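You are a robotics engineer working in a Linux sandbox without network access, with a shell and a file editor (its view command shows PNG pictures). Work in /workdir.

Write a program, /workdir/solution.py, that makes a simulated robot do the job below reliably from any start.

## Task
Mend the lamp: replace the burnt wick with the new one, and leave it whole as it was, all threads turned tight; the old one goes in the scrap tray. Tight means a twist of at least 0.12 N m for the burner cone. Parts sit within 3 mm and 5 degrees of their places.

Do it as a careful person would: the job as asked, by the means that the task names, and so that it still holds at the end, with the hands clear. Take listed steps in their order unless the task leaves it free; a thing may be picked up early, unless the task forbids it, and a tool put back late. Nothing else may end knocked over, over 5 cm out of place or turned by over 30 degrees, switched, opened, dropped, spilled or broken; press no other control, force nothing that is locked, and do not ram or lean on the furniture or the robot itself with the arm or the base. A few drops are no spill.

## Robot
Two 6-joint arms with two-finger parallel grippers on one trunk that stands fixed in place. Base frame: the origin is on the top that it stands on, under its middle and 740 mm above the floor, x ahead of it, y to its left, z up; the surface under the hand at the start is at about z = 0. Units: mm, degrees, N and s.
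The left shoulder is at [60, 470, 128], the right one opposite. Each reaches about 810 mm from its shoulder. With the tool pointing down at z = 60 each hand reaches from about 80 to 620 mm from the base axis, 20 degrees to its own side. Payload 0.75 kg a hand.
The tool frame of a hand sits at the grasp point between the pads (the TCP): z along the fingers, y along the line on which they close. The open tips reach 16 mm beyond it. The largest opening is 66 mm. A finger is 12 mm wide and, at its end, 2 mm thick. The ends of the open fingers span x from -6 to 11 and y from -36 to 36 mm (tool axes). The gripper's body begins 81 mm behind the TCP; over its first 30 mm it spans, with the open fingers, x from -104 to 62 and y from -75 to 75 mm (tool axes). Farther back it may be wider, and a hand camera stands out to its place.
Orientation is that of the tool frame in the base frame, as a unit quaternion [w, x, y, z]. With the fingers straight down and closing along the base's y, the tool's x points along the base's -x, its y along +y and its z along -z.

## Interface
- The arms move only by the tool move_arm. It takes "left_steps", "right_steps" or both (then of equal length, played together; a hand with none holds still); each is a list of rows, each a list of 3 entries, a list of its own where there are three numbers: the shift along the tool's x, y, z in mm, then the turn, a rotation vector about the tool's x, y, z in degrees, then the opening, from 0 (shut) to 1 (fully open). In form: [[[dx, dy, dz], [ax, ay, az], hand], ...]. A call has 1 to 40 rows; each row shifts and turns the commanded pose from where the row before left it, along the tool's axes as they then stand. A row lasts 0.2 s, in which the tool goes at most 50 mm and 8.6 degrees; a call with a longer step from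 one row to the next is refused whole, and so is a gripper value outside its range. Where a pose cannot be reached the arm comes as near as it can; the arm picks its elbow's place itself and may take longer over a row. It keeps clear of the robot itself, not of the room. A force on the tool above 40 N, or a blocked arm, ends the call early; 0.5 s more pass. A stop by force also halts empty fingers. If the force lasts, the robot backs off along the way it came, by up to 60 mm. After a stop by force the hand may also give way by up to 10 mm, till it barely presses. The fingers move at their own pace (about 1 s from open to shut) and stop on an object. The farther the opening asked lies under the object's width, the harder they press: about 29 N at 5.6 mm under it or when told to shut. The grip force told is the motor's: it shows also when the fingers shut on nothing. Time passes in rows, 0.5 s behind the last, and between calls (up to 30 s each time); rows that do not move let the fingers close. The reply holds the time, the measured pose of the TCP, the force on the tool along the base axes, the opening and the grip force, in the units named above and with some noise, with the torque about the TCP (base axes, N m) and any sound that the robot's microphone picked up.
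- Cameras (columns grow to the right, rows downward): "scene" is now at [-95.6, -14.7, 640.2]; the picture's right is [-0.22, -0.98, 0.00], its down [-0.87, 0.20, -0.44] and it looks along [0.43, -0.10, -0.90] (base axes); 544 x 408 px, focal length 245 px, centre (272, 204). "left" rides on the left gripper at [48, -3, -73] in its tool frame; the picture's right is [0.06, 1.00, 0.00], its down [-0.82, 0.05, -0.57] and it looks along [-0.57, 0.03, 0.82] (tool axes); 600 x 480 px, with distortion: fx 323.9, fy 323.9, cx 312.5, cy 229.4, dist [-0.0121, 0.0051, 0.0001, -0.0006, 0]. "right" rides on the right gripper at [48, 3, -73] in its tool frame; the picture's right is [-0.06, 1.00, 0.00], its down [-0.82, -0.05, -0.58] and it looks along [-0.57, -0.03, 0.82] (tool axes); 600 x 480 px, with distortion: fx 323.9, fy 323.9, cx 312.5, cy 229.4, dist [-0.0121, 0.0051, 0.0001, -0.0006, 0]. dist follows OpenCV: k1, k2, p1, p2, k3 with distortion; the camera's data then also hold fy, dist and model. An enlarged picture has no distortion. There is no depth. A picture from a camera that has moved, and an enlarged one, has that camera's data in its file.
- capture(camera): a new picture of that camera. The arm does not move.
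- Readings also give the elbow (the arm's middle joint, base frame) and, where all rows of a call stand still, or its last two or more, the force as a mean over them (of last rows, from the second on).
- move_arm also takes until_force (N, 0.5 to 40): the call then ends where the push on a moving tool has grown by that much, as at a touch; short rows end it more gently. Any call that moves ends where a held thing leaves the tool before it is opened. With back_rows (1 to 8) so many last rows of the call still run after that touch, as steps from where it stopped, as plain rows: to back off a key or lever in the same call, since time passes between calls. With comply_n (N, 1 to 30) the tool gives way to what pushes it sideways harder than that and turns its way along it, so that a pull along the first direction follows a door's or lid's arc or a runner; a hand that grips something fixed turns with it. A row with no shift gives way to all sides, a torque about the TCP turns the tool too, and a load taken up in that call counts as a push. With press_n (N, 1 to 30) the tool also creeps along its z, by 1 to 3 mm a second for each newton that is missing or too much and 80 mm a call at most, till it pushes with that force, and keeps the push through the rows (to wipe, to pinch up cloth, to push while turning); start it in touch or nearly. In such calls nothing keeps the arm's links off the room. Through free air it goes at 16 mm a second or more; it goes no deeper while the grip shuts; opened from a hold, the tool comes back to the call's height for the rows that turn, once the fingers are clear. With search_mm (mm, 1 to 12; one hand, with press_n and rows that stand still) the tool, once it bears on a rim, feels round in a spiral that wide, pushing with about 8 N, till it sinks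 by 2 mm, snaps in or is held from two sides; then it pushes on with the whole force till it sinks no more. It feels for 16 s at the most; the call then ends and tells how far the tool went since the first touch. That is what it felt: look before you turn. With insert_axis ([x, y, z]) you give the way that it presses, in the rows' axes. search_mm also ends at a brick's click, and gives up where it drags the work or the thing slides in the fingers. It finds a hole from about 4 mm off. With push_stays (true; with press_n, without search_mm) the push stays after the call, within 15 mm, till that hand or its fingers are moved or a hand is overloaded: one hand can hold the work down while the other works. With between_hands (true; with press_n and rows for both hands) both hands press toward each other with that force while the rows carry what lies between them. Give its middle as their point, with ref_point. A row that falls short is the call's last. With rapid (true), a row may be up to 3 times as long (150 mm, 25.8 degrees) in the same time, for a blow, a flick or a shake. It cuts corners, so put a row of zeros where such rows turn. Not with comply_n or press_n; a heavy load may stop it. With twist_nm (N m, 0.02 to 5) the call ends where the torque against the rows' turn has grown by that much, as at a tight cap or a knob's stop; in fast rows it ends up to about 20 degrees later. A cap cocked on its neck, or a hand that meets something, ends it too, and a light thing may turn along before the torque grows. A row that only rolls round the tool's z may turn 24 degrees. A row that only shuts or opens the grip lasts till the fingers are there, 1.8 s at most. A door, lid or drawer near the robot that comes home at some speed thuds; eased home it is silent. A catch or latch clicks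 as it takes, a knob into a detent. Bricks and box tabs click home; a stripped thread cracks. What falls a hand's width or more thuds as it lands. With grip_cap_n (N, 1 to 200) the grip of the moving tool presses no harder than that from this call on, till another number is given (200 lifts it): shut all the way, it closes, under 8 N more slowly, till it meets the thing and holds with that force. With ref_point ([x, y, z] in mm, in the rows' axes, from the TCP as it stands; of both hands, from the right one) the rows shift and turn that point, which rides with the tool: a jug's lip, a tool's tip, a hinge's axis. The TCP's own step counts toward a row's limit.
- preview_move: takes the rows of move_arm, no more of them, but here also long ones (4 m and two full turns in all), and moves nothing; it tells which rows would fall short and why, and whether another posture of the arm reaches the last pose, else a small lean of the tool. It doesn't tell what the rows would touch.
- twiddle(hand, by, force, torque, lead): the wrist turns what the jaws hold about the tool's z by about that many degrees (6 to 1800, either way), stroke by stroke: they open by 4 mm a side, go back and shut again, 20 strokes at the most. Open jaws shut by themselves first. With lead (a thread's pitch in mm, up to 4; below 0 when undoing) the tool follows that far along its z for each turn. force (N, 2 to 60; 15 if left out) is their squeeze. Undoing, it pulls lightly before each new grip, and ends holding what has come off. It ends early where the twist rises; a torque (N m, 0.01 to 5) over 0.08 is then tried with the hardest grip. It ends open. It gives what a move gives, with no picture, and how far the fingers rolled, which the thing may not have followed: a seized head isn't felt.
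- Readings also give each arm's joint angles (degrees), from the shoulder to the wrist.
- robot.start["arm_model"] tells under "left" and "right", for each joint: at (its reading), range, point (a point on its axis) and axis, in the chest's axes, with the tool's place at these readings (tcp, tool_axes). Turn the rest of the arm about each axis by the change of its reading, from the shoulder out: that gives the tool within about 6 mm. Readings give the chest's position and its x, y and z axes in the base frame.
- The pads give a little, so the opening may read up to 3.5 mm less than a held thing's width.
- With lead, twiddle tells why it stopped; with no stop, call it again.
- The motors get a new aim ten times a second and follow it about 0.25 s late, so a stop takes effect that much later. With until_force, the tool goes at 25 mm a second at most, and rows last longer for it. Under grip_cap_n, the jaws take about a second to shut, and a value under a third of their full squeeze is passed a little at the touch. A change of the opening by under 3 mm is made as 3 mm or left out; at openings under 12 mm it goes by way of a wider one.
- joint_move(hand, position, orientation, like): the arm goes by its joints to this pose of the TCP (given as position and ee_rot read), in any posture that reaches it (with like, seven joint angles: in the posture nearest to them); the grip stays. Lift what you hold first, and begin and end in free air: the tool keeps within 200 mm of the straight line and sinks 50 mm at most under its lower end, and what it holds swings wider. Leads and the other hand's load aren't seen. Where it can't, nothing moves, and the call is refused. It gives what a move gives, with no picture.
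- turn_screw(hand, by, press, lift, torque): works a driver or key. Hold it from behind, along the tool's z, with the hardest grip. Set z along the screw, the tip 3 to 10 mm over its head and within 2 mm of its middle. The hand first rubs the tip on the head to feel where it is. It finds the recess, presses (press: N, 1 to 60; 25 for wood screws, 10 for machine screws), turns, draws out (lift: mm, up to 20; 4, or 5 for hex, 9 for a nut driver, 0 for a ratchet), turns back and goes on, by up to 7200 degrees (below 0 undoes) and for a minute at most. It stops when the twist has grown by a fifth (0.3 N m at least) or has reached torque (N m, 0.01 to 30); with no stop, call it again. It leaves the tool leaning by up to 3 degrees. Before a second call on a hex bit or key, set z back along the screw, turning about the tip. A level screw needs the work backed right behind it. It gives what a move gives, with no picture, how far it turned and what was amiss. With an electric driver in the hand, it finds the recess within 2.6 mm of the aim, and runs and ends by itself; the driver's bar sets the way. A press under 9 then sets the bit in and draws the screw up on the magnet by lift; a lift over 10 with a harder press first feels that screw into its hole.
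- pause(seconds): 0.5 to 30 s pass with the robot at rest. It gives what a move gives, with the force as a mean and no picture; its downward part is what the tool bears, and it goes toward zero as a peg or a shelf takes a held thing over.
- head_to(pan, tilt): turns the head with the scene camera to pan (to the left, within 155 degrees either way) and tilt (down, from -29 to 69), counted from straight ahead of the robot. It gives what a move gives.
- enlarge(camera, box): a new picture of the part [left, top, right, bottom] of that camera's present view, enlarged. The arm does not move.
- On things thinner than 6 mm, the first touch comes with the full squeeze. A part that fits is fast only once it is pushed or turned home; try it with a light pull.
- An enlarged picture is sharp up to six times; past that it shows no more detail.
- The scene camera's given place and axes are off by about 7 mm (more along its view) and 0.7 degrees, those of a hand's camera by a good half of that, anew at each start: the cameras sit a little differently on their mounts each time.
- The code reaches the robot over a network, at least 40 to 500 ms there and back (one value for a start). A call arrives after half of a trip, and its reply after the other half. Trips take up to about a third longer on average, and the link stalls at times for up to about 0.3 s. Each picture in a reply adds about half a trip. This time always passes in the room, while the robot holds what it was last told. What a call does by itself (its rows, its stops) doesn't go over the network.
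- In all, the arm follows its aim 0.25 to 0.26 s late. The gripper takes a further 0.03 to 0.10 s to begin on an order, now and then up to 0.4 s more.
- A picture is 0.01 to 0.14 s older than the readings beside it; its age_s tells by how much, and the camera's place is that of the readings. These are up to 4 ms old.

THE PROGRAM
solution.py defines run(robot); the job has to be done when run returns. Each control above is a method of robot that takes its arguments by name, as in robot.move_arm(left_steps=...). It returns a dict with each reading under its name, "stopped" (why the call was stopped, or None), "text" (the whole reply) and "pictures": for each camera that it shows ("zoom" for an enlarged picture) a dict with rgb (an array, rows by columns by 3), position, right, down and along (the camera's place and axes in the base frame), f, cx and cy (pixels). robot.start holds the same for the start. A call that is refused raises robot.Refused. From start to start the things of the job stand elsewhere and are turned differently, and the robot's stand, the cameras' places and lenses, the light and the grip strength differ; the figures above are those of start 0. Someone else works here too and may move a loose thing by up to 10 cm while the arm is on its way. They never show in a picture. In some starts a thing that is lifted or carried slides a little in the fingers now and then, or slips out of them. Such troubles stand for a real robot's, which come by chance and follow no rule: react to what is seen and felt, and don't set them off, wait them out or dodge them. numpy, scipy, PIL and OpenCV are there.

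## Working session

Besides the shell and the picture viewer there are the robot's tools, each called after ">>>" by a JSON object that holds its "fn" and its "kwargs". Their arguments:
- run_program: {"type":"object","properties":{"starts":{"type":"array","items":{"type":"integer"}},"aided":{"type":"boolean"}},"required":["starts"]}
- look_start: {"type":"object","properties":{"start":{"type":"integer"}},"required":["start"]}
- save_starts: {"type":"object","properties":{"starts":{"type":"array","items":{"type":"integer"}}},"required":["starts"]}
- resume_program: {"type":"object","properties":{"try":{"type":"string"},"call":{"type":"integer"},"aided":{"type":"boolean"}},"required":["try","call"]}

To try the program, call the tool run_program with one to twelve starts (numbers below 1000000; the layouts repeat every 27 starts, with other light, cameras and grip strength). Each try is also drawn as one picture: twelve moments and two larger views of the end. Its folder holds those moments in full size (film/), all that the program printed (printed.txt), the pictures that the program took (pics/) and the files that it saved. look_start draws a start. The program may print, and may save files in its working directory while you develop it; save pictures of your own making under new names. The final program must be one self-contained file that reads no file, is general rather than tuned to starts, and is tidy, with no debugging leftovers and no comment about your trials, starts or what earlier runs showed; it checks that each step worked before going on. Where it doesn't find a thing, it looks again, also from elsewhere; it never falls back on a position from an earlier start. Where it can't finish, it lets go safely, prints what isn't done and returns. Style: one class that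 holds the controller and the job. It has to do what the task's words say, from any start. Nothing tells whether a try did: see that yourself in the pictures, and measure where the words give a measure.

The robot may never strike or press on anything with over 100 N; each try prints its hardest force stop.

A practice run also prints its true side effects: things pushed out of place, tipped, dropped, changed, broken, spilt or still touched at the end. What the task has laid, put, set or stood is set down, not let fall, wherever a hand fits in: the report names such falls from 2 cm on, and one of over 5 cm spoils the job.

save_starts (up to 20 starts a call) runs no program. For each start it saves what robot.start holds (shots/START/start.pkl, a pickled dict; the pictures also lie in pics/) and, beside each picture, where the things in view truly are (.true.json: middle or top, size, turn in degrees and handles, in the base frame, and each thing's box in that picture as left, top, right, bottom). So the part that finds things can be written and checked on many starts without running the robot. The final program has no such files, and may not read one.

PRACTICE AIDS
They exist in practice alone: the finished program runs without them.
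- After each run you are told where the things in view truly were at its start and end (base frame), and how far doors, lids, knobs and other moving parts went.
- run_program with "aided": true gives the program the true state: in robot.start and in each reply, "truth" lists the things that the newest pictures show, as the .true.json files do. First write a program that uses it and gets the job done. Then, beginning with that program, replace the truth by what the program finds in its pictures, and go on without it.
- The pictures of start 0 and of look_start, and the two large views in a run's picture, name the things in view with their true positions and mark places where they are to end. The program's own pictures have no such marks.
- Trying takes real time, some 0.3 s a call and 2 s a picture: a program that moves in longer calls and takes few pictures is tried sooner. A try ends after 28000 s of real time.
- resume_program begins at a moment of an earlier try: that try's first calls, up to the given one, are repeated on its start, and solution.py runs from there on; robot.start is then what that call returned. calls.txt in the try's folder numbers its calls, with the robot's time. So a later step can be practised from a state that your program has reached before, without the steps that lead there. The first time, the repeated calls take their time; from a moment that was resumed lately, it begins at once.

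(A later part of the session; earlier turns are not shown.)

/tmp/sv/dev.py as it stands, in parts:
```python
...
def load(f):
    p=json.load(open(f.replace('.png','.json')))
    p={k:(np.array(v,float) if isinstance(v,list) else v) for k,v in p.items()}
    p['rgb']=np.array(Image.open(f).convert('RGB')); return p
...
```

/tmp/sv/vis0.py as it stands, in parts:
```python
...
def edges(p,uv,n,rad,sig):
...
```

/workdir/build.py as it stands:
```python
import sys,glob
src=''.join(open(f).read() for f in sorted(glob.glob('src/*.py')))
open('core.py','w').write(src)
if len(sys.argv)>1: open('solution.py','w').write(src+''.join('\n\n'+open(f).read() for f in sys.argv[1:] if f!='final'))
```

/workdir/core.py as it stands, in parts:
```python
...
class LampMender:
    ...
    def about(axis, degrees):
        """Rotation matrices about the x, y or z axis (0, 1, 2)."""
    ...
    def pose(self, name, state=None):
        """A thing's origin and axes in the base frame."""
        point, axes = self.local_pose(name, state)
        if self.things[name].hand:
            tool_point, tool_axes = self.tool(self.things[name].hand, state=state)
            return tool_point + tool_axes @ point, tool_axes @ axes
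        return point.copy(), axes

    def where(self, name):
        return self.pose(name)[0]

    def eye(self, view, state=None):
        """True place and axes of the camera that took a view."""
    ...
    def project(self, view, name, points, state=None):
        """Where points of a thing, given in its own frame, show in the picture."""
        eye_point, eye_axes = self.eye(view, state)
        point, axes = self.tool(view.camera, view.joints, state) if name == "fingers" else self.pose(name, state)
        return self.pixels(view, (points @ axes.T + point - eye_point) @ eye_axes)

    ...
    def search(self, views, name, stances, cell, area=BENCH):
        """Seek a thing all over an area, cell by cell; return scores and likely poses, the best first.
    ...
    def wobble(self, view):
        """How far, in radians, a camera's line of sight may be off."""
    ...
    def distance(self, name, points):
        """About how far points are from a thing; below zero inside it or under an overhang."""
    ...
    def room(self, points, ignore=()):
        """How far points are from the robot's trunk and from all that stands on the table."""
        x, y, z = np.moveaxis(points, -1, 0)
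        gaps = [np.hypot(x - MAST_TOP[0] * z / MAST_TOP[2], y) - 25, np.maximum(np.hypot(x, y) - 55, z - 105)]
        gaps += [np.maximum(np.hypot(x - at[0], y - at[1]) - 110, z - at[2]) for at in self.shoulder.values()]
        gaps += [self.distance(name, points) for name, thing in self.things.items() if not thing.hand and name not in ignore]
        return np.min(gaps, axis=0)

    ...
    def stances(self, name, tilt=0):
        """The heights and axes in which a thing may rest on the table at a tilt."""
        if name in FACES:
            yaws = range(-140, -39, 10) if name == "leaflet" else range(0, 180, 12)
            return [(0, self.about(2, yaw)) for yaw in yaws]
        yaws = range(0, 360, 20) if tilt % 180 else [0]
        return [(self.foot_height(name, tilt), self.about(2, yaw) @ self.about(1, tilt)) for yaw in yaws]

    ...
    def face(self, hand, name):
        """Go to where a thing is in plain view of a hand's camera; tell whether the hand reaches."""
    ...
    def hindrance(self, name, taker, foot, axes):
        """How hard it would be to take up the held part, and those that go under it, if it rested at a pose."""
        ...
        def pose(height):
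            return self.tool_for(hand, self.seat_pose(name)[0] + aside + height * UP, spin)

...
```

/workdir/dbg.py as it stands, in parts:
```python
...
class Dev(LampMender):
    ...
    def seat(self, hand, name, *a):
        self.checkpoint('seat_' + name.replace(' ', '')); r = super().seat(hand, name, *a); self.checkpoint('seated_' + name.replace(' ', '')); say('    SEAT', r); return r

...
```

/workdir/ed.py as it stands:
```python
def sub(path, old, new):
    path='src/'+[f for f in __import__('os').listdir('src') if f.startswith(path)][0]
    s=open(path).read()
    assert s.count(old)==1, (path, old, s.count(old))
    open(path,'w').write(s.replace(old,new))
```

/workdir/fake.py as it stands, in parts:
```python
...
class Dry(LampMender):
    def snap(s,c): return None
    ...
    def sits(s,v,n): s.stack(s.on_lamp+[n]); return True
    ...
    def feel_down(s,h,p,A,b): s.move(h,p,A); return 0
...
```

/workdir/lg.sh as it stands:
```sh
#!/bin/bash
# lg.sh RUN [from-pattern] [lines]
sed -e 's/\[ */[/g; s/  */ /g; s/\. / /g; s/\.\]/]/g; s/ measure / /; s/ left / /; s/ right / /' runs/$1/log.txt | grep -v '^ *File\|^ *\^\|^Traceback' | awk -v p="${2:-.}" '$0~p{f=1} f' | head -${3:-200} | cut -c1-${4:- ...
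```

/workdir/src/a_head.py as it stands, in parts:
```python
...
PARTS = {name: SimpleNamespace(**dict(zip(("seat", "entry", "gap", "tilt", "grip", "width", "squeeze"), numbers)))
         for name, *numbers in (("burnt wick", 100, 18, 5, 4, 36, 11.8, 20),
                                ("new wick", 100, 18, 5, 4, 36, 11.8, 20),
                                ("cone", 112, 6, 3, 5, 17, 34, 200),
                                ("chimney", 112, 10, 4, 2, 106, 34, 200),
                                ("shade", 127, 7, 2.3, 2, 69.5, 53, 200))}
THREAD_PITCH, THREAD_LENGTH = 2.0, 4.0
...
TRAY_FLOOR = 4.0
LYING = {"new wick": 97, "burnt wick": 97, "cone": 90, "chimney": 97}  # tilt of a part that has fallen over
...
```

```bash
cd /workdir && ./lg.sh 036_start227 "===== c380" 78 175 | grep -v "choose\|relax" | sed -e 's/ shot [0-9]* rec [0-9]*//; s/ Tz [-0-9.]*//'
```

```text
===== c380 t664 chimney lamp
 grasp 0.2 z [0.0, -0.0, -1.0] hover 42 lift 42
 c382 t671 travel tcp [222 241.1 162.5] err [0.2 1.6 4.5] F [0.9, 0.0, 7.2] w 65.6 q [-55 -14 118 0 75 -8]
 c383 t671 chimney ok m0.48 q0.48 s2 [220 241.1 0 ] d[-0.3 0.2 0 ] true [219 242] z0 tilt 0 yaw -97.0
 c385 t674 move*2 tcp [221.8 240.4 157.7] err [0.4 0.7 -0.4] F [-6.5, 7.8, -5.3] w 65.6 q [-55 -13 118 0 75 -7]
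 c386 t674 chimney ok m0.51 q0.51 s0 [220 241.1 0 ] d[-0 0 0] true [219 242] z0 tilt 0 yaw -97.0
 c390 t680 move*3 tcp [222.3 239.9 115.8] err [0.9 0.2 -0.2] F [-6.9, 8.2, -4.4] w 57.6 q [-55 -10 124 0 66 -7]
 c391 t680 chimney ok m0.46 q0.46 s0 [220 241.1 0 ] d[0 0 0] true [219 242] z0 tilt 0 yaw -97.0
 c393 t683 squeeze 26.5 tcp [221.8 239.1 116 ] F [0.6, -2.5, 3.5] w 33.1 q [-55 -10 124 0 66 -7]
 c394 t685 move*1 tcp [220.6 238.4 155.9] err [-1.2 -0.7 -2.1] F [1.0, 0.2, -10.1] w 33.1 q [-55 -13 118 -0 75 -7]
 c395 t690 travel tcp [90.9 11.8 290.4] err [-0.6 -1.7 0.4] F [-0.5, 22.6, -13.2] w 33.1 q [-87 25 42 1 113 -13]
 c396 t690 chimney ok m0.49 q0.49 s1 [91.2 14.8 174.4] d[0.3 -0.1 0.1] inhand [2.9 -0.1 116.1] rot [0.1 0.2] true [90 17] z178 tilt 1 yaw -122.0
 c397 t694 travel tcp [214.4 55.3 273 ] err [0.8 -2.7 -7.1] F [7.8, -22.4, 10.9] w 33.1 q [-70 19 55 -0 106 4]
 c398 t694 lamp ok m0.51 q0.52 s1 [212.4 59.9 -0 ] d[-0.3 -0.7 -0 ] true [211 61] z0 tilt 0 yaw -94.0
 c403 t700 move*5 tcp [214.2 57 279.1] err [0.9 -0.3 -1 ] F [-1.4, 4.5, -1.8] w 33.0 q [-70 19 55 0 106 4]
 c408 t706 move*5 tcp [215.6 57.1 237 ] err [2.4 -0.3 -9.1] F [-0.3, -7.0, 16.0] w 32.9 q [-70 18 65 1 99 4]
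 c409 t706 lamp ok m0.55 q0.55 s0 [212.5 59.9 -0 ] d[0.1 -0 0 ] true [212 61] z0 tilt 0 yaw -94.0
 c414 t712 move*5 tcp [213.3 58 241.1] err [0 0.7 0 ] F [-3.7, 9.0, -9.8] w 32.9 q [-70 16 66 0 97 4]
 c415 t713 feel 10.5 tcp [213.6 56.8 237.3] err [0.3 -0.6 9.2] F [4.4, -11.2, 7.0] w 32.9 q [-70 16 67 0 97 4]
 c416 t714 feel 8.0 tcp [214.1 58.5 237.9] err [0.8 1.1 9.8] F [6.6, -19.7, 7.5] w 32.9 q [-70 16 67 1 96 4]
 c417 t715 feel 5.5 tcp [214 58.8 237.5] err [0.7 1.4 9.4] F [6.9, -18.8, 9.0] w 32.9 q [-70 16 68 1 96 4]
 c418 t716 feel 3.0 tcp [213.5 59.2 237.7] err [0.2 1.9 9.6] F [7.1, -18.3, 10.2] w 32.9 q [-70 15 68 1 95 4]
 c420 t720 move*1 tcp [212.5 60 287.3] err [-0.8 2.7 7.2] F [-7.6, 17.9, -12.7] w 32.9 q [-70 17 55 0 106 4]
 SEAT False
 c421 t723 travel tcp [91.5 9.6 290.5] err [0.4 -3.3 0.4] F [-1.3, 23.3, -15.5] w 32.9 q [-87 26 42 1 112 -13]
 c422 t723 chimney ok m0.48 q0.48 s0 [91.8 11.1 175 ] d[-0.5 -0 -0.6] inhand [2.4 -0.2 115.5] rot [0.1 -0.1] true [91 14] z176 tilt 1 yaw -121.0
 c423 t726 travel tcp [213 59.6 272.5] err [0.3 1.8 -7 ] F [8.1, -21.3, 11.2] w 32.6 q [-70 19 57 -0 106 4]
 c424 t726 lamp ok m0.50 q0.50 s0 [212.5 59.7 -0 ] d[0 -0.2 0 ] true [212 61] z0 tilt 0 yaw -94.0
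 c427 t730 move*3 tcp [213.8 58.2 280 ] err [1 0.6 0.6] F [2.0, -6.6, 5.5] w 32.6 q [-70 19 55 0 106 4]
 c432 t737 move*5 tcp [212.1 56.7 243.7] err [-0.6 -1 -1.8] F [1.6, -6.1, 2.7] w 32.6 q [-70 17 65 0 98 3]
 c433 t737 lamp ok m0.56 q0.56 s0 [212.6 59.7 -0 ] d[0 -0 0] true [212 61] z0 tilt 0 yaw -94.0
 c438 t743 move*5 tcp [212.3 57.3 240.5] err [-0.5 -0.3 -0 ] F [-5.0, 17.0, -10.0] w 32.6 q [-70 17 66 0 98 3]
 c439 t744 feel 10.5 tcp [211.6 57.7 237.8] err [-1.2 0 10.3] F [6.8, -18.0, 11.2] w 32.6 q [-70 16 67 0 97 3]
 c440 t745 feel 8.0 tcp [212 57.9 237.8] err [-0.8 0.3 10.3] F [-2.8, 4.1, 5.1] w 32.6 q [-70 16 67 -0 97 3]
 c441 t746 feel 5.5 tcp [212.1 57.9 237.7] err [-0.7 0.2 10.2] F [4.4, -12.8, 12.4] w 32.6 q [-70 16 67 -0 97 3]
 c443 t750 move*1 tcp [212.8 58.9 279.6] err [0 1.3 0.2] F [-7.6, 18.4, -12.4] w 32.6 q [-70 19 55 0 106 4]
 SEAT False
 c444 t752 travel tcp [92.7 11.1 292.9] err [1.4 -1.4 3.4] F [0.9, 5.5, -0.7] w 32.6 q [-87 26 41 1 113 -13]
 c445 t752 chimney ok m0.45 q0.46 s1 [92.9 13.2 177.3] d[0.2 -0.1 0 ] inhand [2.5 -0.2 115.5] rot [0.2 -0.1] true [91 15] z178 tilt 0 yaw -117.0
 c446 t756 travel tcp [212.3 54.4 269.1] err [-1.3 -1.4 -10.4] F [7.7, -23.1, 10.8] w 32.5 q [-70 20 55 -0 106 3]
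 c447 t756 lamp ok m0.53 q0.53 s0 [212.6 59.6 -0 ] d[0.1 -0.1 0 ] true [212 61] z0 tilt 0 yaw -94.0
 c451 t761 move*4 tcp [213.1 55.6 280.5] err [-0.5 0 1 ] F [2.5, -10.5, 8.4] w 32.5 q [-70 19 54 0 107 3]
 #### recover lamp
 c455 t768 move*1 tcp [214.8 50.3 290.6] err [0.4 -7.3 -26.3] F [-7.6, 22.3, -14.9] w 32.5 q [-70 24 45 0 114 4]
 c457 t772 travel tcp [228 411 358.7] err [-1.2 2.5 -1.3] F [7.6, -4.2, 9.6] w 32.5 q [-19 -28 91 -1 117 5]
 c459 t776 travel tcp [134.1 -307.6 359.6] err [-2.1 -0.8 -0.4] F [2.2, 2.1, 4.5] w 66.0 q [64 -28 91 2 118 3]
 c461 t779 travel tcp [63.4 -288.6 359.9] err [3.3 1.3 -0.1] F [1.4, -3.4, -6.6] w 66.0 q [89 -27 90 1 119 3]
 search lamp 11s [(np.float64(0.75), [212.0, 65.0, -0.0]), (np.float64(0.74), [181.0, 67.0, -0.0]), (np.float64(0.74), [202.0, 36.0, 0.0]), (np.float64(0.61), [254.0, 74.0, -0
 c463 t779 scene lamp ok m0.51 q0.51 s1 [215.1 60.7 -0 ] d[3.5 -4 -0 ] true [211 61] z0 tilt 0 yaw -94.0
 c463 t779 lamp ok m0.46 q0.46 s1 [215.1 61.1 -0 ] d[0.1 0.4 -0 ] true [211 61] z0 tilt 0 yaw -94.0
 c463 t779 lamp ok m0.47 q0.47 s2 [215.4 61.2 -0 ] d[0.2 0.2 -0 ] true [211 61] z0 tilt 0 yaw -94.0
 c464 t794 travel tcp [227.7 -406.9 359.3] err [-1.6 1.5 -0.7] F [5.6, 3.9, 9.8] w 66.0 q [18 -28 91 4 118 3]
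 c465 t797 travel tcp [210.3 73.9 289.1] err [2.4 -0.3 -2.9] F [-5.9, 18.1, -11.2] w 32.5 q [-70 16 58 1 107 -7]
 c466 t797 lamp ok m0.50 q0.50 s0 [214.9 60.8 -0 ] d[-0.5 -0.4 0 ] true [211 61] z0 tilt 0 yaw -94.0
 c467 t803 travel tcp [91.2 12.8 288.2] err [-2.4 -0.9 -1.3] F [-1.0, 21.6, -13.0] w 32.5 q [-87 25 43 -0 112 -13]
 c468 t803 chimney NO m0.17 q0.18 s4 [89.6 15.3 172.7] d[0 0 0] inhand [2.5 -0.2 115.6] rot [0.2 -0.1] true [87 17] z155 tilt 1 yaw -116.0
 c469 t806 travel tcp [219.9 56.2 274.3] err [4.1 -1.9 -5.3] F [7.8, -22.0, 10.4] w 32.5 q [-70 20 54 1 107 4]
 c470 t806 lamp ok m0.54 q0.54 s0 [214.9 60.7 -0 ] d[0 -0.1 0 ] true [211 61] z0 tilt 0 yaw -94.0
 c473 t810 move*3 tcp [215.5 58.6 278.7] err [-0.3 0.6 -0.9] F [6.4, -19.7, 9.6] w 32.5 q [-70 19 56 0 106 4]
 c478 t817 move*5 tcp [216.2 58.3 246.8] err [0.4 0.3 1.2] F [1.8, -3.6, 10.7] w 32.5 q [-70 17 64 -0 99 4]
 c479 t817 lamp ok m0.56 q0.56 s0 [214.9 60.8 -0 ] d[-0 0 -0] true [211 61] z0 tilt 0 yaw -94.0
 c484 t823 move*5 tcp [215.1 58.6 245.8] err [-0.7 0.5 5.3] F [-4.1, 2.8, 22.6] w 32.6 q [-70 16 66 0 98 4]
 c485 t824 feel 15.8 tcp [215.1 58.5 243.9] err [-0.7 0.5 16.4] F [-7.6, 14.0, 14.3] w 32.6 q [-70 17 65 0 98 4]
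 c486 t825 feel 13.3 tcp [215.4 58.4 242.8] err [-0.4 0.4 15.3] F [-1.4, -3.9, 33.2] w 32.8 q [-70 17 65 0 98 4]
 c487 t826 feel 10.8 tcp [215.1 58.4 241.9] err [-0.7 0.4 14.4] F [2.4, -12.8, 32.8] w 32.6 q [-70 17 65 1 98 4]
 c489 t830 move*1 tcp [217.6 54.5 250.8] err [1.8 -3.6 -28.7] F [-7.8, 20.0, -11.2] w 32.5 q [-70 22 56 1 107 4]
```

```bash
cd /workdir && cat > an12.py <<'E'
import pickle, numpy as np, sys
np.set_printoptions(precision=2, suppress=True, linewidth=200)
L=pickle.load(open('runs/%s/log.pkl'%sys.argv[1],'rb'))['log']
what=sys.argv[4]
for i in range(int(sys.argv[2]),int(sys.argv[3])):
    n,kw,r=L[i]
    if n!='move_arm': continue
    h='left' if 'left_steps' in kw else 'right'
    rows=kw[h+'_steps']
    t={x['name'].split()[-1]:(x['centre'],x.get('foot_top_z'),x.get('tilt')) for x in r.get('truth') or [] if 'centre' in x and x['name'] in('blue lamp base',what)}
    print(i,len(rows),np.sum([x[0] for x in rows],0).round(1),r[h+'_position'],np.round(r[h+'_contact_force']),np.array(r[h+'_joint angles'])[[0,1,3,5]],' '.join('%s z%s t%s'%(np.array(v[0][:2]),v[1][0],v[2]) for k,v in t.items()), r['stopped'] or '', *[l for l in r['text'].splitlines() if not l.startswith(('left','right','chest','head','clock'))])
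E
python3 an12.py 036_start227 396 420 'glass chimney' | cut -c1-200;  python3 an12.py 036_start227 444 458 'glass chimney' | cut -c1-260
```

```text
397 11 [ 14.  131.9   4.8] [212.5, 54.9, 272.7] [  8. -22.  11.] [ 69.7  19.2  55.1 106.2] [211.  61.] z0.0 t0 [212.  60.] z159.0 t1 
399 4 [ 3.4 -1.9 -5. ] [210.6, 58.6, 276.5] [ 3. -8. -1.] [ 70.2  18.1  56.  106. ] [211.  61.] z0.0 t0 [211.  63.] z163.0 t1 
400 2 [-6.5 -0.1  3.8] [209.8, 57.2, 284.8] [-4. 10. -7.] [ 70.1  18.1  54.4 106.6] [211.  61.] z0.0 t0 [210.  61.] z171.0 t1 
401 2 [-0.9  2.2 10.5] [212.9, 57.8, 280.1] [ 1. -3.  7.] [ 69.9  18.2  55.3 106. ] [211.  61.] z0.0 t0 [214.  62.] z166.0 t1 
402 2 [-1.1 -6.2 -1. ] [209.2, 55.3, 277.6] [ -5.  16. -10.] [ 70.2  18.5  55.3 106. ] [211.  61.] z0.0 t0 [209.  60.] z164.0 t0 
403 2 [ 0.7  5.3 -0.1] [211.6, 55.9, 276.7] [-1.  4. -2.] [ 70.1  18.7  55.2 106.2] [211.  61.] z0.0 t0 [212.  61.] z163.0 t0 
404 8 [ 4.6 -5.6 27. ] [208.8, 57.4, 247.6] [  7. -16.  14.] [70.2 16.2 64.6 98.8] [211.  61.] z0.0 t0 [209.  62.] z134.0 t0 
405 2 [-3.   5.2 12.4] [209.1, 56.4, 247.4] [ 0. -7. 17.] [70.2 15.9 65.1 97.9] [211.  61.] z0.0 t0 [209.  61.] z134.0 t0 
406 2 [-0.7  1.5  0.4] [208.6, 56.9, 247.2] [-5. 11.  2.] [70.3 16.  65.1 98.2] [212.  61.] z0.0 t0 [209.  61.] z134.0 t0 
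407 2 [-0.7  1.8  3.7] [209.2, 56.0, 247.2] [-6.  7.  9.] [70.3 16.4 64.4 98.7] [212.  61.] z0.0 t0 [209.  61.] z134.0 t0 
408 2 [0.8 1.4 7.1] [212.9, 56.4, 234.5] [-0. -7. 16.] [69.9 17.7 64.9 98.7] [212.  61.] z0.0 t0 [213.  62.] z121.0 t1 
410 4 [  3.9  -6.1 -14.1] [212.5, 57.3, 234.7] [  6. -14.   8.] [69.9 16.9 66.1 97.6] [212.  61.] z0.0 t0 [213.  62.] z121.0 t1 
411 2 [-1.6 -1.4 -7.1] [210.3, 55.9, 235.0] [-0.  3. -8.] [70.1 16.9 66.1 97.4] [212.  61.] z0.0 t0 [210.  60.] z122.0 t0 
412 2 [ 2.6  4.5 -3.3] [212.0, 57.2, 236.2] [ -2.   3. -10.] [70.  16.8 65.9 97.7] [212.  61.] z0.0 t0 [212.  62.] z123.0 t1 
413 2 [ 0.6 -4.6  1.4] [210.2, 57.0, 238.4] [  7. -20.   8.] [70.1 16.4 66.2 97.3] [212.  61.] z0.0 t0 [211.  61.] z125.0 t0 
414 2 [-2.6  2.6  5. ] [211.0, 57.8, 238.3] [ -4.   9. -10.] [70.1 16.4 66.2 97.5] [212.  61.] z0.0 t0 [211.  62.] z125.0 t0 
415 2 [ 0.2 -0.1  6.9] [211.3, 56.6, 234.5] [  4. -11.   7.] [70.1 16.3 67.  96.5] [212.  61.] z0.0 t0 [212.  61.] z121.0 t1 
416 2 [ 3.2 -0.1 -9.2] [211.8, 58.3, 235.1] [  7. -20.   8.] [70.1 16.  67.3 96.4] [212.  61.] z0.0 t0 [213.  63.] z122.0 t1 
417 2 [ 0.1 -0.   2.5] [211.7, 58.6, 234.7] [  7. -19.   9.] [70.1 15.7 67.8 96. ] [212.  61.] z0.0 t0 [213.  63.] z121.0 t1 
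418 2 [ 0.  -0.   2.5] [211.2, 59.1, 234.9] [  7. -18.  10.] [70.1 15.3 68.4 95.5] [212.  61.] z0.0 t0 [212.  63.] z121.0 t1 
419 2 [ 0.   1.  -3.6] [210.8, 58.6, 235.0] [  6. -16.   6.] [70.1 15.2 68.5 95.3] [212.  61.] z0.0 t0 [212.  62.] z121.0 t1 
444 11 [ -10.5 -130.5  -10.9] [90.3, 10.4, 290.5] [ 1.  6. -1.] [ 86.6  26.   40.8 113.2] [212.  61.] z0.0 t0 [91. 15.] z178.0 t0 
446 11 [ 13.5 129.8   7.7] [210.1, 53.5, 266.5] [  8. -23.  11.] [ 70.1  19.9  55.4 106.3] [212.  61.] z0.0 t0 [210.  59.] z146.0 t1 
448 5 [  1.2   3.2 -14.5] [212.7, 56.0, 276.7] [-1.  2. -9.] [ 70.   19.1  54.5 106.8] [212.  61.] z0.0 t0 [213.  61.] z157.0 t0 
449 2 [-5.2 -5.5  8.3] [210.4, 53.3, 277.2] [ 4. -7.  3.] [ 70.2  19.1  54.4 106.2] [212.  61.] z0.0 t0 [210.  57.] z157.0 t1 
450 2 [2.6 2.5 0.4] [210.3, 56.0, 278.5] [ -3.  10. -10.] [ 70.3  19.1  54.2 107.1] [212.  61.] z0.0 t0 [211.  61.] z159.0 t0 
451 2 [-1.5  0.6  5.1] [210.5, 54.7, 277.8] [  2. -10.   8.] [ 70.1  19.1  54.4 106.7] [212.  61.] z0.0 t0 [211.  59.] z158.0 t0 
452 8 [ 4.2  2.  24.8] [211.7, 57.3, 254.2] [  5. -17.  15.] [70.  15.9 63.8 98.9] [212.  61.] z0.0 t0 [212.  61.] z134.0 t1 
453 2 [-3.7 -5.2 19.9] [211.9, 57.3, 254.1] [-0.  6. 13.] [70.  15.9 63.8 98.9] [212.  61.] z0.0 t0 [212.  61.] z134.0 t1 
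454 2 [-0.2 -1.7 11.4] [211.7, 57.0, 254.0] [-1.  7. 21.] [70.  16.  63.8 98.9] [211.  61.] z0.0 t0 [212.  60.] z134.0 t1 
455 8 [ -4.2   2.3 -64.5] [212.3, 49.1, 288.0] [ -8.  22. -15.] [ 70.3  23.9  44.7 113.6] [211.  61.] z0.0 t0 [212.  57.] z167.0 t3 
456 3 [0. 0. 0.] [226.7, -405.9, 358.6] [ 1. -0. -0.] [ 19.1 -26.6  89.9 119.1] [211.  61.] z0.0 t0 [212.  57.] z167.0 t3 
457 14 [299.6 244.6 -66.1] [228.1, 409.9, 355.5] [ 8. -4. 10.] [ 18.6 -28.2  91.5 116.8] [211.  61.] z0.0 t0 [224. 412.] z233.0 t1 
```

```bash
cd /workdir && for r in runs/03[1246]_start*; do [ -f $r/log.txt ] && echo "${r#runs/} $(./sm.sh ${r#runs/} | grep -E 'chimney>lamp|shade>lamp|cone>lamp|new>lamp' | grep -oE '[a-z]+>lamp|\bIN\b|RIM|#[a-z]+' | tr '\n' ' ')"; done | sed 's/>lamp//g'; diff src_035/a_head.py src/a_head.py
```

```text
031_start0 new IN cone IN chimney IN shade IN 
031_start104 new IN cone IN chimney IN shade IN 
031_start105 new IN cone IN chimney IN shade IN 
031_start14 new IN cone IN chimney RIM IN shade IN 
031_start17 new IN cone #cone #cone 
031_start2 new IN cone IN chimney IN shade IN 
031_start3 new IN cone IN chimney IN shade IN 
031_start31 new IN cone IN chimney IN shade IN 
031_start4 new IN cone IN chimney IN shade IN 
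031_start5 new IN cone IN chimney IN shade IN 
031_start7 new IN cone IN chimney IN shade IN 
031_start9 new IN cone IN chimney IN shade IN 
032_start0 new IN cone #cone IN chimney #chimney 
032_start14 new IN cone #cone 
032_start17 new IN cone #cone chimney IN shade #shade IN 
032_start19 
032_start2 new IN cone #cone IN chimney #chimney IN shade IN 
032_start21 new IN cone #cone IN chimney RIM IN shade IN 
032_start23 
032_start25 new 
032_start3 new #new IN cone IN chimney #chimney 
032_start5 new #new IN cone IN chimney #chimney 
032_start7 new IN cone #cone #cone IN chimney #chimney IN shade IN 
032_start9 new #new IN cone #cone #cone IN chimney RIM RIM #lamp RIM IN shade IN 
036_start109 new IN cone IN chimney RIM IN shade IN 
036_start110 new IN cone IN chimney IN shade IN 
036_start216 new IN cone IN chimney RIM IN shade IN 
036_start227 new IN cone IN chimney RIM RIM #lamp RIM #lamp RIM IN shade IN 
036_start228 new IN cone IN chimney RIM IN shade IN 
036_start229 new IN #new IN cone #cone IN chimney IN shade IN 
036_start238 new IN cone IN #lamp #cone #cone 
036_start69 new IN cone IN chimney IN shade IN 
62,63c62,63
<                                 ("chimney", 112, 10, 4, 2, 106, 34, 20),
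<                                 ("shade", 127, 7, 2.3, 2, 69.5, 53, 22))}
---
>                                 ("chimney", 112, 10, 4, 2, 106, 34, 200),
>                                 ("shade", 127, 7, 2.3, 2, 69.5, 53, 200))}
```

```bash
cd /workdir && cat > an13.py <<'E'
import pickle, glob, re, numpy as np, os
np.set_printoptions(precision=1, suppress=True, linewidth=200)
def tr(r):
    t={x['name']:x for x in r.get('truth') or [] if 'centre' in x}
    if 'glass chimney' not in t or 'blue lamp base' not in t: return None
    c,b=t['glass chimney'],t['blue lamp base']
    return np.r_[np.subtract(c['centre'][:2],b['centre'][:2]),c['foot_top_z'][0],c['tilt']]
n={}
for d in sorted(glob.glob('runs/02[4-9]_start*')+glob.glob('runs/03*_start*')):
    if not os.path.exists(d+'/log.pkl') or not os.path.exists(d+'/log.txt'): continue
    try: L=pickle.load(open(d+'/log.pkl','rb'))['log']
    except Exception as e: continue
    T=open(d+'/log.txt').read().splitlines()
    step=None; last=None; first=True
    for k,l in enumerate(T):
        if '=====' in l: step=' '.join(l.split()[3:])
        m=re.search(r'c(\d+) t\d+ +feel',l)
        if m: last=int(m.group(1)); fl=l
        if 'SEAT' in l and step=='chimney lamp' and last and last<len(L):
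            a=tr(L[last][2])
            if a is None: continue
            err=np.array(re.search(r'err \[([^\]]*)\]',fl).group(1).split(),float)
            if first: n.setdefault(d[5:8],[]).append(l.split()[1]=='True')
            first=False
            if l.split()[1]=='False': print(d[5:],'est',err,'true',a,re.search(r'q \[.*',fl).group(0))
print({k:(sum(v),len(v)) for k,v in n.items()})
E
python3 an13.py; python3 -c "
import pickle
L=pickle.load(open('runs/036_start227/log.pkl','rb'))['log']
print([x for x in L[452][2]['truth'] if x['name'] in('glass chimney','burner cone')])"
```

```text
024_start16 est [-0.1  0.6  6.2] true [  0.   0. 112.   1.] q [-64.   7.  79.  -1.  95.  -4.]
024_start18 est [-0.1  0.2  9.8] true [ -1.   0. 121.   1.] q [-68.  12.  72.  -1.  95.   2.]
024_start19 est [0.6 0.7 9.5] true [  0.   1. 121.   1.] q [-79.   0.  88.  -2.  90.   3.]
024_start19 est [ 0.1 -0.3  9.1] true [ -1.   1. 121.   1.] q [-79.   2.  85.  -2.  88.   2.]
024_start19 est [-0.2  1.5  9.1] true [ -1.   1. 121.   1.] q [-79.   2.  85.  -2.  88.   2.]
024_start19 est [-0.8 -1.4  8.7] true [  0.   2. 121.   1.] q [-79.   2.  85.  -2.  89.   2.]
024_start19 est [-0.3  0.1  9.4] true [ -3.   1. 122.   0.] q [-80.   2.  85.  -1.  89.   1.]
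024_start19 est [-2.3  0.5  9.1] true [ -1.  -1. 121.   1.] q [-79.   3.  84.  -2.  89.   2.]
025_start31 est [ 0.2 -1.1  9.5] true [ -2.   0. 121.   1.] q [-98.  -3.  94.  -1.  90. -39.]
026_start13 est [ 0.6 -1.1  8.2] true [  0.   0. 120.   2.] q [-73. -12. 101.  -2.  92.  -3.]
026_start13 est [ 0.7 -0.8  9.1] true [  0.   1. 120.   2.] q [-73. -12. 101.  -1.  92.  -3.]
026_start22 est [ 0.2 -1.2  9.9] true [ -1.   0. 121.   1.] q [-89.  -5.  94.  -3.  91.   0.]
026_start22 est [-0.1 -0.5  9.8] true [ -1.   1. 121.   1.] q [-89.  -6.  95.  -3.  91.   0.]
026_start55 est [-1.  -0.8  9.7] true [ -2.   1. 121.   1.] q [-92. -14. 103.   2.  91.  -1.]
026_start69 est [0.6 0.4 8.7] true [  1.   0. 120.   1.] q [ -71.   17.   67.   -2.   88. -140.]
031_start14 est [-0.7 -2.5  8.8] true [  1.  -1. 119.   3.] q [-86.  -9.  98.  -1.  89.  -4.]
032_start21 est [ 0.1 -1.2  9.3] true [ -1.  -1. 121.   1.] q [-79. -10.  99.  -0.  90.   2.]
032_start9 est [-0.   0.6  4.4] true [  0.  -2. 111.   2.] q [-82.  -8.  97.  -1.  92.   2.]
032_start9 est [ 1.  -1.6 12.2] true [  0.  -2. 118.   4.] q [-82.  -7.  95.  -1.  93.   2.]
032_start9 est [ 0.  -0.1  9.2] true [  0.  -2. 111.   2.] q [-82.  -7.  95.  -0.  93.   2.]
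036_start109 est [0.8 0.4 8.1] true [ -2.  -1. 122.   1.] q [-93. -14. 104.   2.  90.  -3.]
036_start216 est [ 0.7 -1.   5.3] true [  1.   0. 112.   0.] q [-65.  -1.  91.   0.  91.  -5.]
036_start227 est [0.2 1.9 9.6] true [  0.   2. 121.   1.] q [-70.  15.  68.   1.  95.   4.]
036_start227 est [-0.7  0.2 10.2] true [ -2.   1. 122.   0.] q [-70.  16.  67.  -0.  97.   3.]
036_start227 est [-0.7  0.4 14.4] true [ -1.   0. 112.   0.] q [-70.  17.  65.   1.  98.   4.]
036_start227 est [0.1 1.2 4.3] true [ -1.   0. 112.   1.] q [-70.  17.  64.   0.  99.   4.]
036_start228 est [-0.3  0.3  9.1] true [  0.  -1. 120.   2.] q [-78. -15. 105.   1.  92.   5.]
{'024': (9, 12), '025': (11, 12), '026': (8, 12), '031': (10, 11), '032': (3, 5), '036': (3, 7)}
[{'name': 'glass chimney', 'centre': [212.0, 61.0, 197.0], 'size': [58.0, 58.0, 125.0], 'yaw': -115.0, 'tilt': 1, 'foot_top_z': [134.0, 260.0]}, {'name': 'burner cone', 'centre': [212.0, 61.0, 128.0], 'size': [34.0, 34.0, 32.0], 'yaw': 79.0, 'tilt': 0, 'foot_top_z': [112.0, 144.0]}]
```

```bash
cd /workdir && python3 - <<'E'
from ed import sub
sub('a','("cone", 112, 6, 3, 5, 17, 34, 200)','("cone", 112, 6, 1.5, 5, 17, 34, 200)')
sub('e','''            if self.seat(hand, name, spin, above, self.about(2, 137 * attempt) @ (0.9 * np.sqrt(attempt), 0, 0)):
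''','''            if self.seat(hand, name, spin, above, attempt):
''')
sub('e','''        if not self.sits(self.snap(hand), name):
            raise LookupError(name, "does not sit as it should")
''','''        upright = self.sits(self.snap(hand), name)
        if name not in self.on_lamp and self.face(hand, "lamp"):
            upright = self.sits(self.snap(hand), name)
        if not upright:
            raise LookupError(name, "does not sit as it should")
''')
sub('e','''        """Put the held part in its seat, trying a little beside if it meets the rim; tell whether this grip will do."""
''','''        """Put the held part in its seat and check it there; tell whether this grip will do."""
''')
sub('e','''    def seat(self, hand, name, spin, above, aside):
        """Lower the held part toward its seat from so far above; tell whether it went in, else lift it again."""
        part, rest = PARTS[name], THREAD_LENGTH * (name == "cone")
''','''    def seat(self, hand, name, spin, above, attempt):
        """Lower the held part toward its seat from so far above; tell whether it went in, else lift it again.

        Each further attempt aims a little more to one side, in case the part has met the rim.
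        """
        part, rest = PARTS[name], THREAD_LENGTH * (name == "cone")
        aside = self.about(2, 137 * attempt) @ (0.9 * np.sqrt(attempt), 0, 0)
''')
sub('e','''        if self.feel_down(hand, *pose(rest), 3 if name == "cone" else 8) < part.gap:
''','''        if self.feel_down(hand, *pose(rest), 5 if name == "cone" else 8) < part.gap * (1 + 0.12 * attempt):
''')
E
grep -n "def seat" -A6 dbg.py fake.py; cat exp.py; awk 'length>120{print FILENAME":"FNR": "length}' src/*.py
```

```text
dbg.py:82:    def seat(self, hand, name, *a):
dbg.py-83-        self.checkpoint('seat_' + name.replace(' ', '')); r = super().seat(hand, name, *a); self.checkpoint('seated_' + name.replace(' ', '')); say('    SEAT', r); return r
dbg.py-84-
dbg.py-85-    def measure(self, view, name, *a, **k):
dbg.py-86-        self.record(view, 'measure', (name, a, k))
dbg.py-87-        self.last_fit = None
dbg.py-88-        before = self.local_pose(name)[0].copy() if name in self.things else 0
def run(robot):
    m = Dev(robot)
    try:
        m.mend()
        print('finished', m.stamp())
    except Exception as e:
        say(traceback.format_exc()); print('FAILED', m.stamp(), repr(e))
    finally:
        m.dump()
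src/a_head.py:107: 129
src/c_vision.py:221: 124
src/c_vision.py:235: 123
src/c_vision.py:311: 126
src/c_vision.py:365: 122
src/c_vision.py:374: 125
src/d_plan.py:39: 125
src/d_plan.py:87: 124
src/d_plan.py:89: 123
src/e_job.py:137: 121
src/e_job.py:185: 121
src/e_job.py:186: 122
src/e_job.py:246: 122
src/e_job.py:359: 123
src/e_job.py:370: 123
```

```bash
cd /workdir && python3 - <<'E'
from ed import sub
sub('a','''            lens_axes = np.array([(0.0599 * side, 0.9982, 0), (-0.8165, 0.049 * side, -0.5753), (-0.5743, 0.0344 * side, 0.818)])
''','''            lens_axes = np.array([(0.0599 * side, 0.9982, 0), (-0.8165, 0.049 * side, -0.5753),
                                  (-0.5743, 0.0344 * side, 0.818)])
''')
sub('c','''        spots, ahead = self.project(view, edges.name, np.array([edges.points, edges.points + 0.01 * edges.tangents]), state)
''','''        pairs = np.array([edges.points, edges.points + 0.01 * edges.tangents])
        spots, ahead = self.project(view, edges.name, pairs, state)
''')
sub('c','''        """Shift an outline within a radius (pixels) and enlarge it by up to a share; return the best scores and places."""
''','''        """Best scores and places of an outline, shifted within a radius (pixels) and enlarged by up to a share."""
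''')
sub('c','''                    slope[:, column] = ((self.project(view, edges.name, edges.points, nudged) - spots) * normals).sum(1) * 100
''','''                    shift = self.project(view, edges.name, edges.points, nudged) - spots
                    slope[:, column] = (shift * normals).sum(1) * 100
''')
sub('c','''                radius = view.focal[0] * (0.6 * cell / np.linalg.norm(self.eye(view)[0] - (x, y, 50)) + self.wobble(view))
''','''                distance = np.linalg.norm(self.eye(view)[0] - (x, y, 50))
                radius = view.focal[0] * (0.6 * cell / distance + self.wobble(view))
''')
sub('c','''            if all(np.linalg.norm(pose[0] - other[1][0]) > 12 or np.trace(pose[1].T @ other[1][1]) < 2.9 for other in found):
''','''            if all(np.linalg.norm(pose[0] - other[0]) > 12 or np.trace(pose[1].T @ other[1]) < 2.9
                   for _, other in found):
''')
sub('d','''        gaps += [self.distance(name, points) for name, thing in self.things.items() if not thing.hand and name not in ignore]
''','''        gaps += [self.distance(name, points) for name, thing in self.things.items()
                 if not thing.hand and name not in ignore]
''')
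sub('d','''                wanted = np.min([room[end] + 0.3 * np.linalg.norm(points - points[end], axis=1) for end in (0, -1)], axis=0)
                if room.min() > min(room[0], room[-1], 10) - 3:
                    best = min(best, (len(path) + 2 * np.max(np.minimum(wanted, 30) - room), path), key=lambda way: way[0])
''','''                wanted = np.minimum(*(room[end] + 0.3 * np.linalg.norm(points - points[end], axis=1) for end in (0, -1)))
                cost = len(path) + 2 * np.max(np.minimum(wanted, 30) - room)
                if cost < best[0] and room.min() > min(room[0], room[-1], 10) - 3:
                    best = cost, path
''')
sub('d','''                wanted = np.minimum(*(room[end] + 0.3 * np.linalg.norm(points - points[end], axis=1) for end in (0, -1)))
                cost = len(path) + 2 * np.max(np.minimum(wanted, 30) - room)
''','''                wanted = [room[end] + 0.3 * np.linalg.norm(points - points[end], axis=1) for end in (0, -1)]
                cost = len(path) + 2 * np.max(np.minimum(np.minimum(*wanted), 30) - room)
''')
sub('e','''        heading, lean, farther = np.reshape(np.meshgrid(range(0, 360, 15), (0, -15, 15, -30, 30), (0, 50, 100)), (3, -1))
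''','''        heading, lean, farther = self.choices(range(0, 360, 15), (0, -15, 15, -30, 30), (0, 50, 100))
''')
sub('e','''        spot, yaw, spin = np.reshape(np.meshgrid(range(len(spots)), range(0, 360, 20), (0, 180)[:1 + bool(tilt)]), (3, -1))
''','''        spot, yaw, spin = self.choices(range(len(spots)), range(0, 360, 20), (0, 180) if tilt else (0,))
''')
sub('e','''        yaw, spin, tilt = np.reshape(np.meshgrid(range(0, 360, 15), (0, 180), (30, 38, 70, LYING[name])), (3, -1))
''','''        yaw, spin, tilt = self.choices(range(0, 360, 15), (0, 180), (30, 38, 70, LYING[name]))
''')
sub('d','''    def choose(self, hand,''','''    @staticmethod
    def choices(*ranges):
        """All combinations of some ranges, as one array for each."""
        return np.reshape(np.meshgrid(*ranges), (len(ranges), -1))

    def choose(self, hand,''')
sub('e','''        stances = [(height + TRAY_FLOOR, axes) for tilt in (LYING[name], 0) for height, axes in self.stances(name, tilt)]
        found = self.search([view], name, stances, 120, [(middle - 60, middle + 60) for middle in self.where("tray")[:2]])
        for score, pose in found:
''','''        stances = self.stances(name, LYING[name]) + self.stances(name)
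        area = [(middle - 60, middle + 60) for middle in self.where("tray")[:2]]
        for score, pose in self.search([view], name, [(z + TRAY_FLOOR, axes) for z, axes in stances], 120, area):
''')
sub('e','''        costs[(np.abs(axes[:, 2, 1]) > 0.05) | (slant > (1 if (name, support) == ("cone", "lamp") else 53))] = np.inf
''','''        costs[(np.abs(axes[:, 2, 1]) > 0.05) | (slant > (1 if (name, support) == ("cone", "lamp") else 53))] = np.inf
''')
sub('e','''        cost, index = self.choose(hand, points, axes, (0, hover, lift), PARTS[name].width + 24, (support, "table"), costs)
''','''        opening = PARTS[name].width + 24
        cost, index = self.choose(hand, points, axes, (0, hover, lift), opening, (support, "table"), costs)
''')
sub('e','''            alike = (np.linalg.norm(feet - feet[index], axis=1) < 25) & (axes[:, :, 2] @ axes[index, :, 2] > 0.99) & ~tried
            costs[alike] += self.hindrance(name, taker, feet[index], axes[index])
''','''            alike = (np.linalg.norm(feet - feet[index], axis=1) < 25) & (axes[:, :, 2] @ axes[index, :, 2] > 0.99)
            costs[alike & ~tried] += self.hindrance(name, taker, feet[index], axes[index])
''')
E
awk 'length>120{print FILENAME":"FNR": "length}' src/*.py; python3 build.py dbg.py exp.py; export OMP_NUM_THREADS=1 OPENBLAS_NUM_THREADS=1; nproc; (python3 fake.py $(seq 0 2 26) > f1.txt 2>&1 & python3 fake.py $(seq 1 2 26) > f2.txt 2>&1; wait); cat f1.txt f2.txt | cut -c1-110 | tail -60
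```

```text
1
The lamp is mended and the burnt wick is in the tray.
0 ok 2s sim 550s 260 calls |sha L0.0/0 l0.6 l0.6 @40,180 |chi L0.0/0 l0.6 l0.6 @380,180 |con L0.0/0 l1.4 l1.4 
The lamp is mended and the burnt wick is in the tray.
2 ok 2s sim 558s 260 calls |sha L0.0/0 l0.5 l0.5 @280,100 |chi L0.0/0 l0.6 l0.6 @240,240 |con L0.0/0 l1.8 l1.8
The lamp is mended and the burnt wick is in the tray.
4 ok 2s sim 650s 292 calls |sha L0.2/0 l1.7 l1.7 @240,340 |chi L0.1/0 l1.4 l1.4 @300,40 |con L0.2/0 l0.5 l0.5 
The lamp is mended and the burnt wick is in the tray.
6 ok 2s sim 567s 259 calls |sha R1.3/20 r0.8 r0.8 @380,-260 |chi R0.7/10 r0.9 r0.9 @40,-180 |con R0.0/0 r2.1 r
The lamp is mended and the burnt wick is in the tray.
8 ok 2s sim 556s 255 calls |sha L0.1/0 l0.7 l0.7 @240,80 |chi L0.1/0 l1.5 l1.5 @380,100 |con L0.2/0 l2.0 l2.0 
The lamp is mended and the burnt wick is in the tray.
10 ok 3s sim 602s 279 calls |sha L0.1/0 l0.6 l0.6 @40,180 |chi L0.0/0 l0.6 l0.6 @260,280 |con L0.0/0 l1.3 l1.3
The lamp is mended and the burnt wick is in the tray.
12 ok 3s sim 552s 254 calls |sha L0.0/0 l3.7 l3.7 @140,40 |chi L0.0/0 l4.7 l4.7 @160,320 |con L0.0/0 l4.9 l4.9
The lamp is mended and the burnt wick is in the tray.
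14 ok 1s sim 540s 255 calls |sha L0.0/0 l0.7 l0.7 @320,120 |chi L0.0/0 l0.6 l0.6 @220,260 |con L0.0/0 l2.6 l2.
The lamp is mended and the burnt wick is in the tray.
16 ok 3s sim 596s 278 calls |sha L0.2/0 l0.6 l0.6 @60,160 |chi L0.0/0 l1.1 l1.1 @380,160 |con L0.0/0 l2.0 l2.0
The lamp is mended and the burnt wick is in the tray.
18 ok 3s sim 570s 262 calls |sha L0.8/10 l1.9 l1.9 @20,240 |chi L0.1/0 l2.7 l2.7 @380,60 |con L0.0/0 l2.5 l2.5
The lamp is mended and the burnt wick is in the tray.
20 ok 2s sim 562s 260 calls |sha R1.5/20 r0.6 r0.6 @300,-140 |chi R1.0/10 r1.0 r1.0 @340,-280 |con R0.1/0 r2.1
The lamp is mended and the burnt wick is in the tray.
22 ok 2s sim 550s 259 calls |sha L0.0/0 l1.1 l1.1 @340,80 |chi L0.0/0 l1.0 l1.0 @160,280 |con L0.0/0 l1.9 l1.9
The lamp is mended and the burnt wick is in the tray.
24 ok 3s sim 552s 257 calls |sha L0.0/0 l2.4 l2.4 @200,60 |chi L0.0/0 l1.5 l1.5 @140,280 |con L0.0/0 l3.5 l3.5
The lamp is mended and the burnt wick is in the tray.
26 ok 3s sim 559s 263 calls |sha L0.8/10 l0.9 l0.9 @60,180 |chi L0.1/0 l0.6 l0.6 @220,240 |con L0.0/0 l0.7 l0.
The lamp is mended and the burnt wick is in the tray.
1 ok 4s sim 587s 269 calls |sha L0.0/0 l4.5 l4.5 @260,-40 |chi L0.0/0 l2.9 l2.9 @160,300 |con L0.0/0 l5.7 l5.7
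The lamp is mended and the burnt wick is in the tray.
3 ok 2s sim 545s 257 calls |sha L0.0/0 l1.1 l1.1 @240,320 |chi L0.0/0 l0.9 l0.9 @280,40 |con L0.0/0 l2.0 l2.0 
The lamp is mended and the burnt wick is in the tray.
5 ok 1s sim 544s 255 calls |sha L0.0/0 l0.7 l0.7 @300,120 |chi L0.0/0 l1.0 l1.0 @200,300 |con L0.0/0 l0.6 l0.6
The lamp is mended and the burnt wick is in the tray.
7 ok 2s sim 546s 254 calls |sha L0.0/0 l0.5 l0.5 @240,160 |chi L0.0/0 l1.0 l1.0 @380,140 |con L0.1/0 l1.1 l1.1
The lamp is mended and the burnt wick is in the tray.
9 ok 3s sim 542s 252 calls |sha L0.0/0 l0.5 l0.5 @260,80 |chi L0.0/0 l1.4 l1.4 @380,160 |con L0.0/0 l2.7 l2.7 
The lamp is mended and the burnt wick is in the tray.
11 ok 3s sim 604s 280 calls |sha L1.0/10 l0.8 l0.8 @60,160 |chi L0.3/0 l0.6 l0.6 @220,240 |con L0.0/0 l3.0 l3.
The lamp is mended and the burnt wick is in the tray.
13 ok 3s sim 552s 254 calls |sha L0.0/0 l0.6 l0.6 @280,60 |chi L0.0/0 l2.1 l2.1 @200,340 |con L0.0/0 l3.6 l3.6
The lamp is mended and the burnt wick is in the tray.
15 ok 2s sim 585s 265 calls |sha L1.4/20 l0.6 l0.6 @340,120 |chi L0.8/10 l1.6 l1.6 @200,300 |con L0.0/0 l1.4 l
The lamp is mended and the burnt wick is in the tray.
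17 ok 3s sim 543s 254 calls |sha L0.0/0 l0.5 l0.5 @320,140 |chi L0.0/0 l0.9 l0.9 @220,320 |con L0.0/0 l0.8 l0.
The lamp is mended and the burnt wick is in the tray.
19 ok 2s sim 550s 260 calls |sha L0.0/0 l0.6 l0.6 @320,120 |chi L0.0/0 l0.8 l0.8 @20,240 |con L0.0/0 l1.7 l1.7
The lamp is mended and the burnt wick is in the tray.
21 ok 2s sim 586s 272 calls |sha L0.0/0 l0.6 l0.6 @320,140 |chi L0.0/0 l2.2 l2.2 @20,280 |con L0.0/0 l2.4 l2.4
The lamp is mended and the burnt wick is in the tray.
23 ok 3s sim 557s 257 calls |sha L0.7/10 l1.4 l1.4 @20,220 |chi L0.0/0 l1.3 l1.3 @380,120 |con L0.0/0 l1.7 l1.
The lamp is mended and the burnt wick is in the tray.
25 ok 2s sim 542s 254 calls |sha L0.0/0 l0.5 l0.5 @280,80 |chi L0.0/0 l1.0 l1.0 @20,160 |con L0.0/0 l1.6 l1.6 
```

```bash
cd /workdir && python3 build.py fin.py && cp solution.py final_037.py && rm -rf src_037 && cp -r src src_037 && python3 -m pyflakes solution.py 2>&1 | head; python3 -c "import solution" && tail -8 solution.py && wc -l solution.py
```

```text
python3.13: No module named pyflakes
        if undone:
            print("Not done:", ", ".join(f"{name} to the {place}" for name, place in undone))
        else:
            print("The lamp is mended and the burnt wick is in the tray.")


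def run(robot):
    LampMender(robot).mend()
1514 solution.py
```

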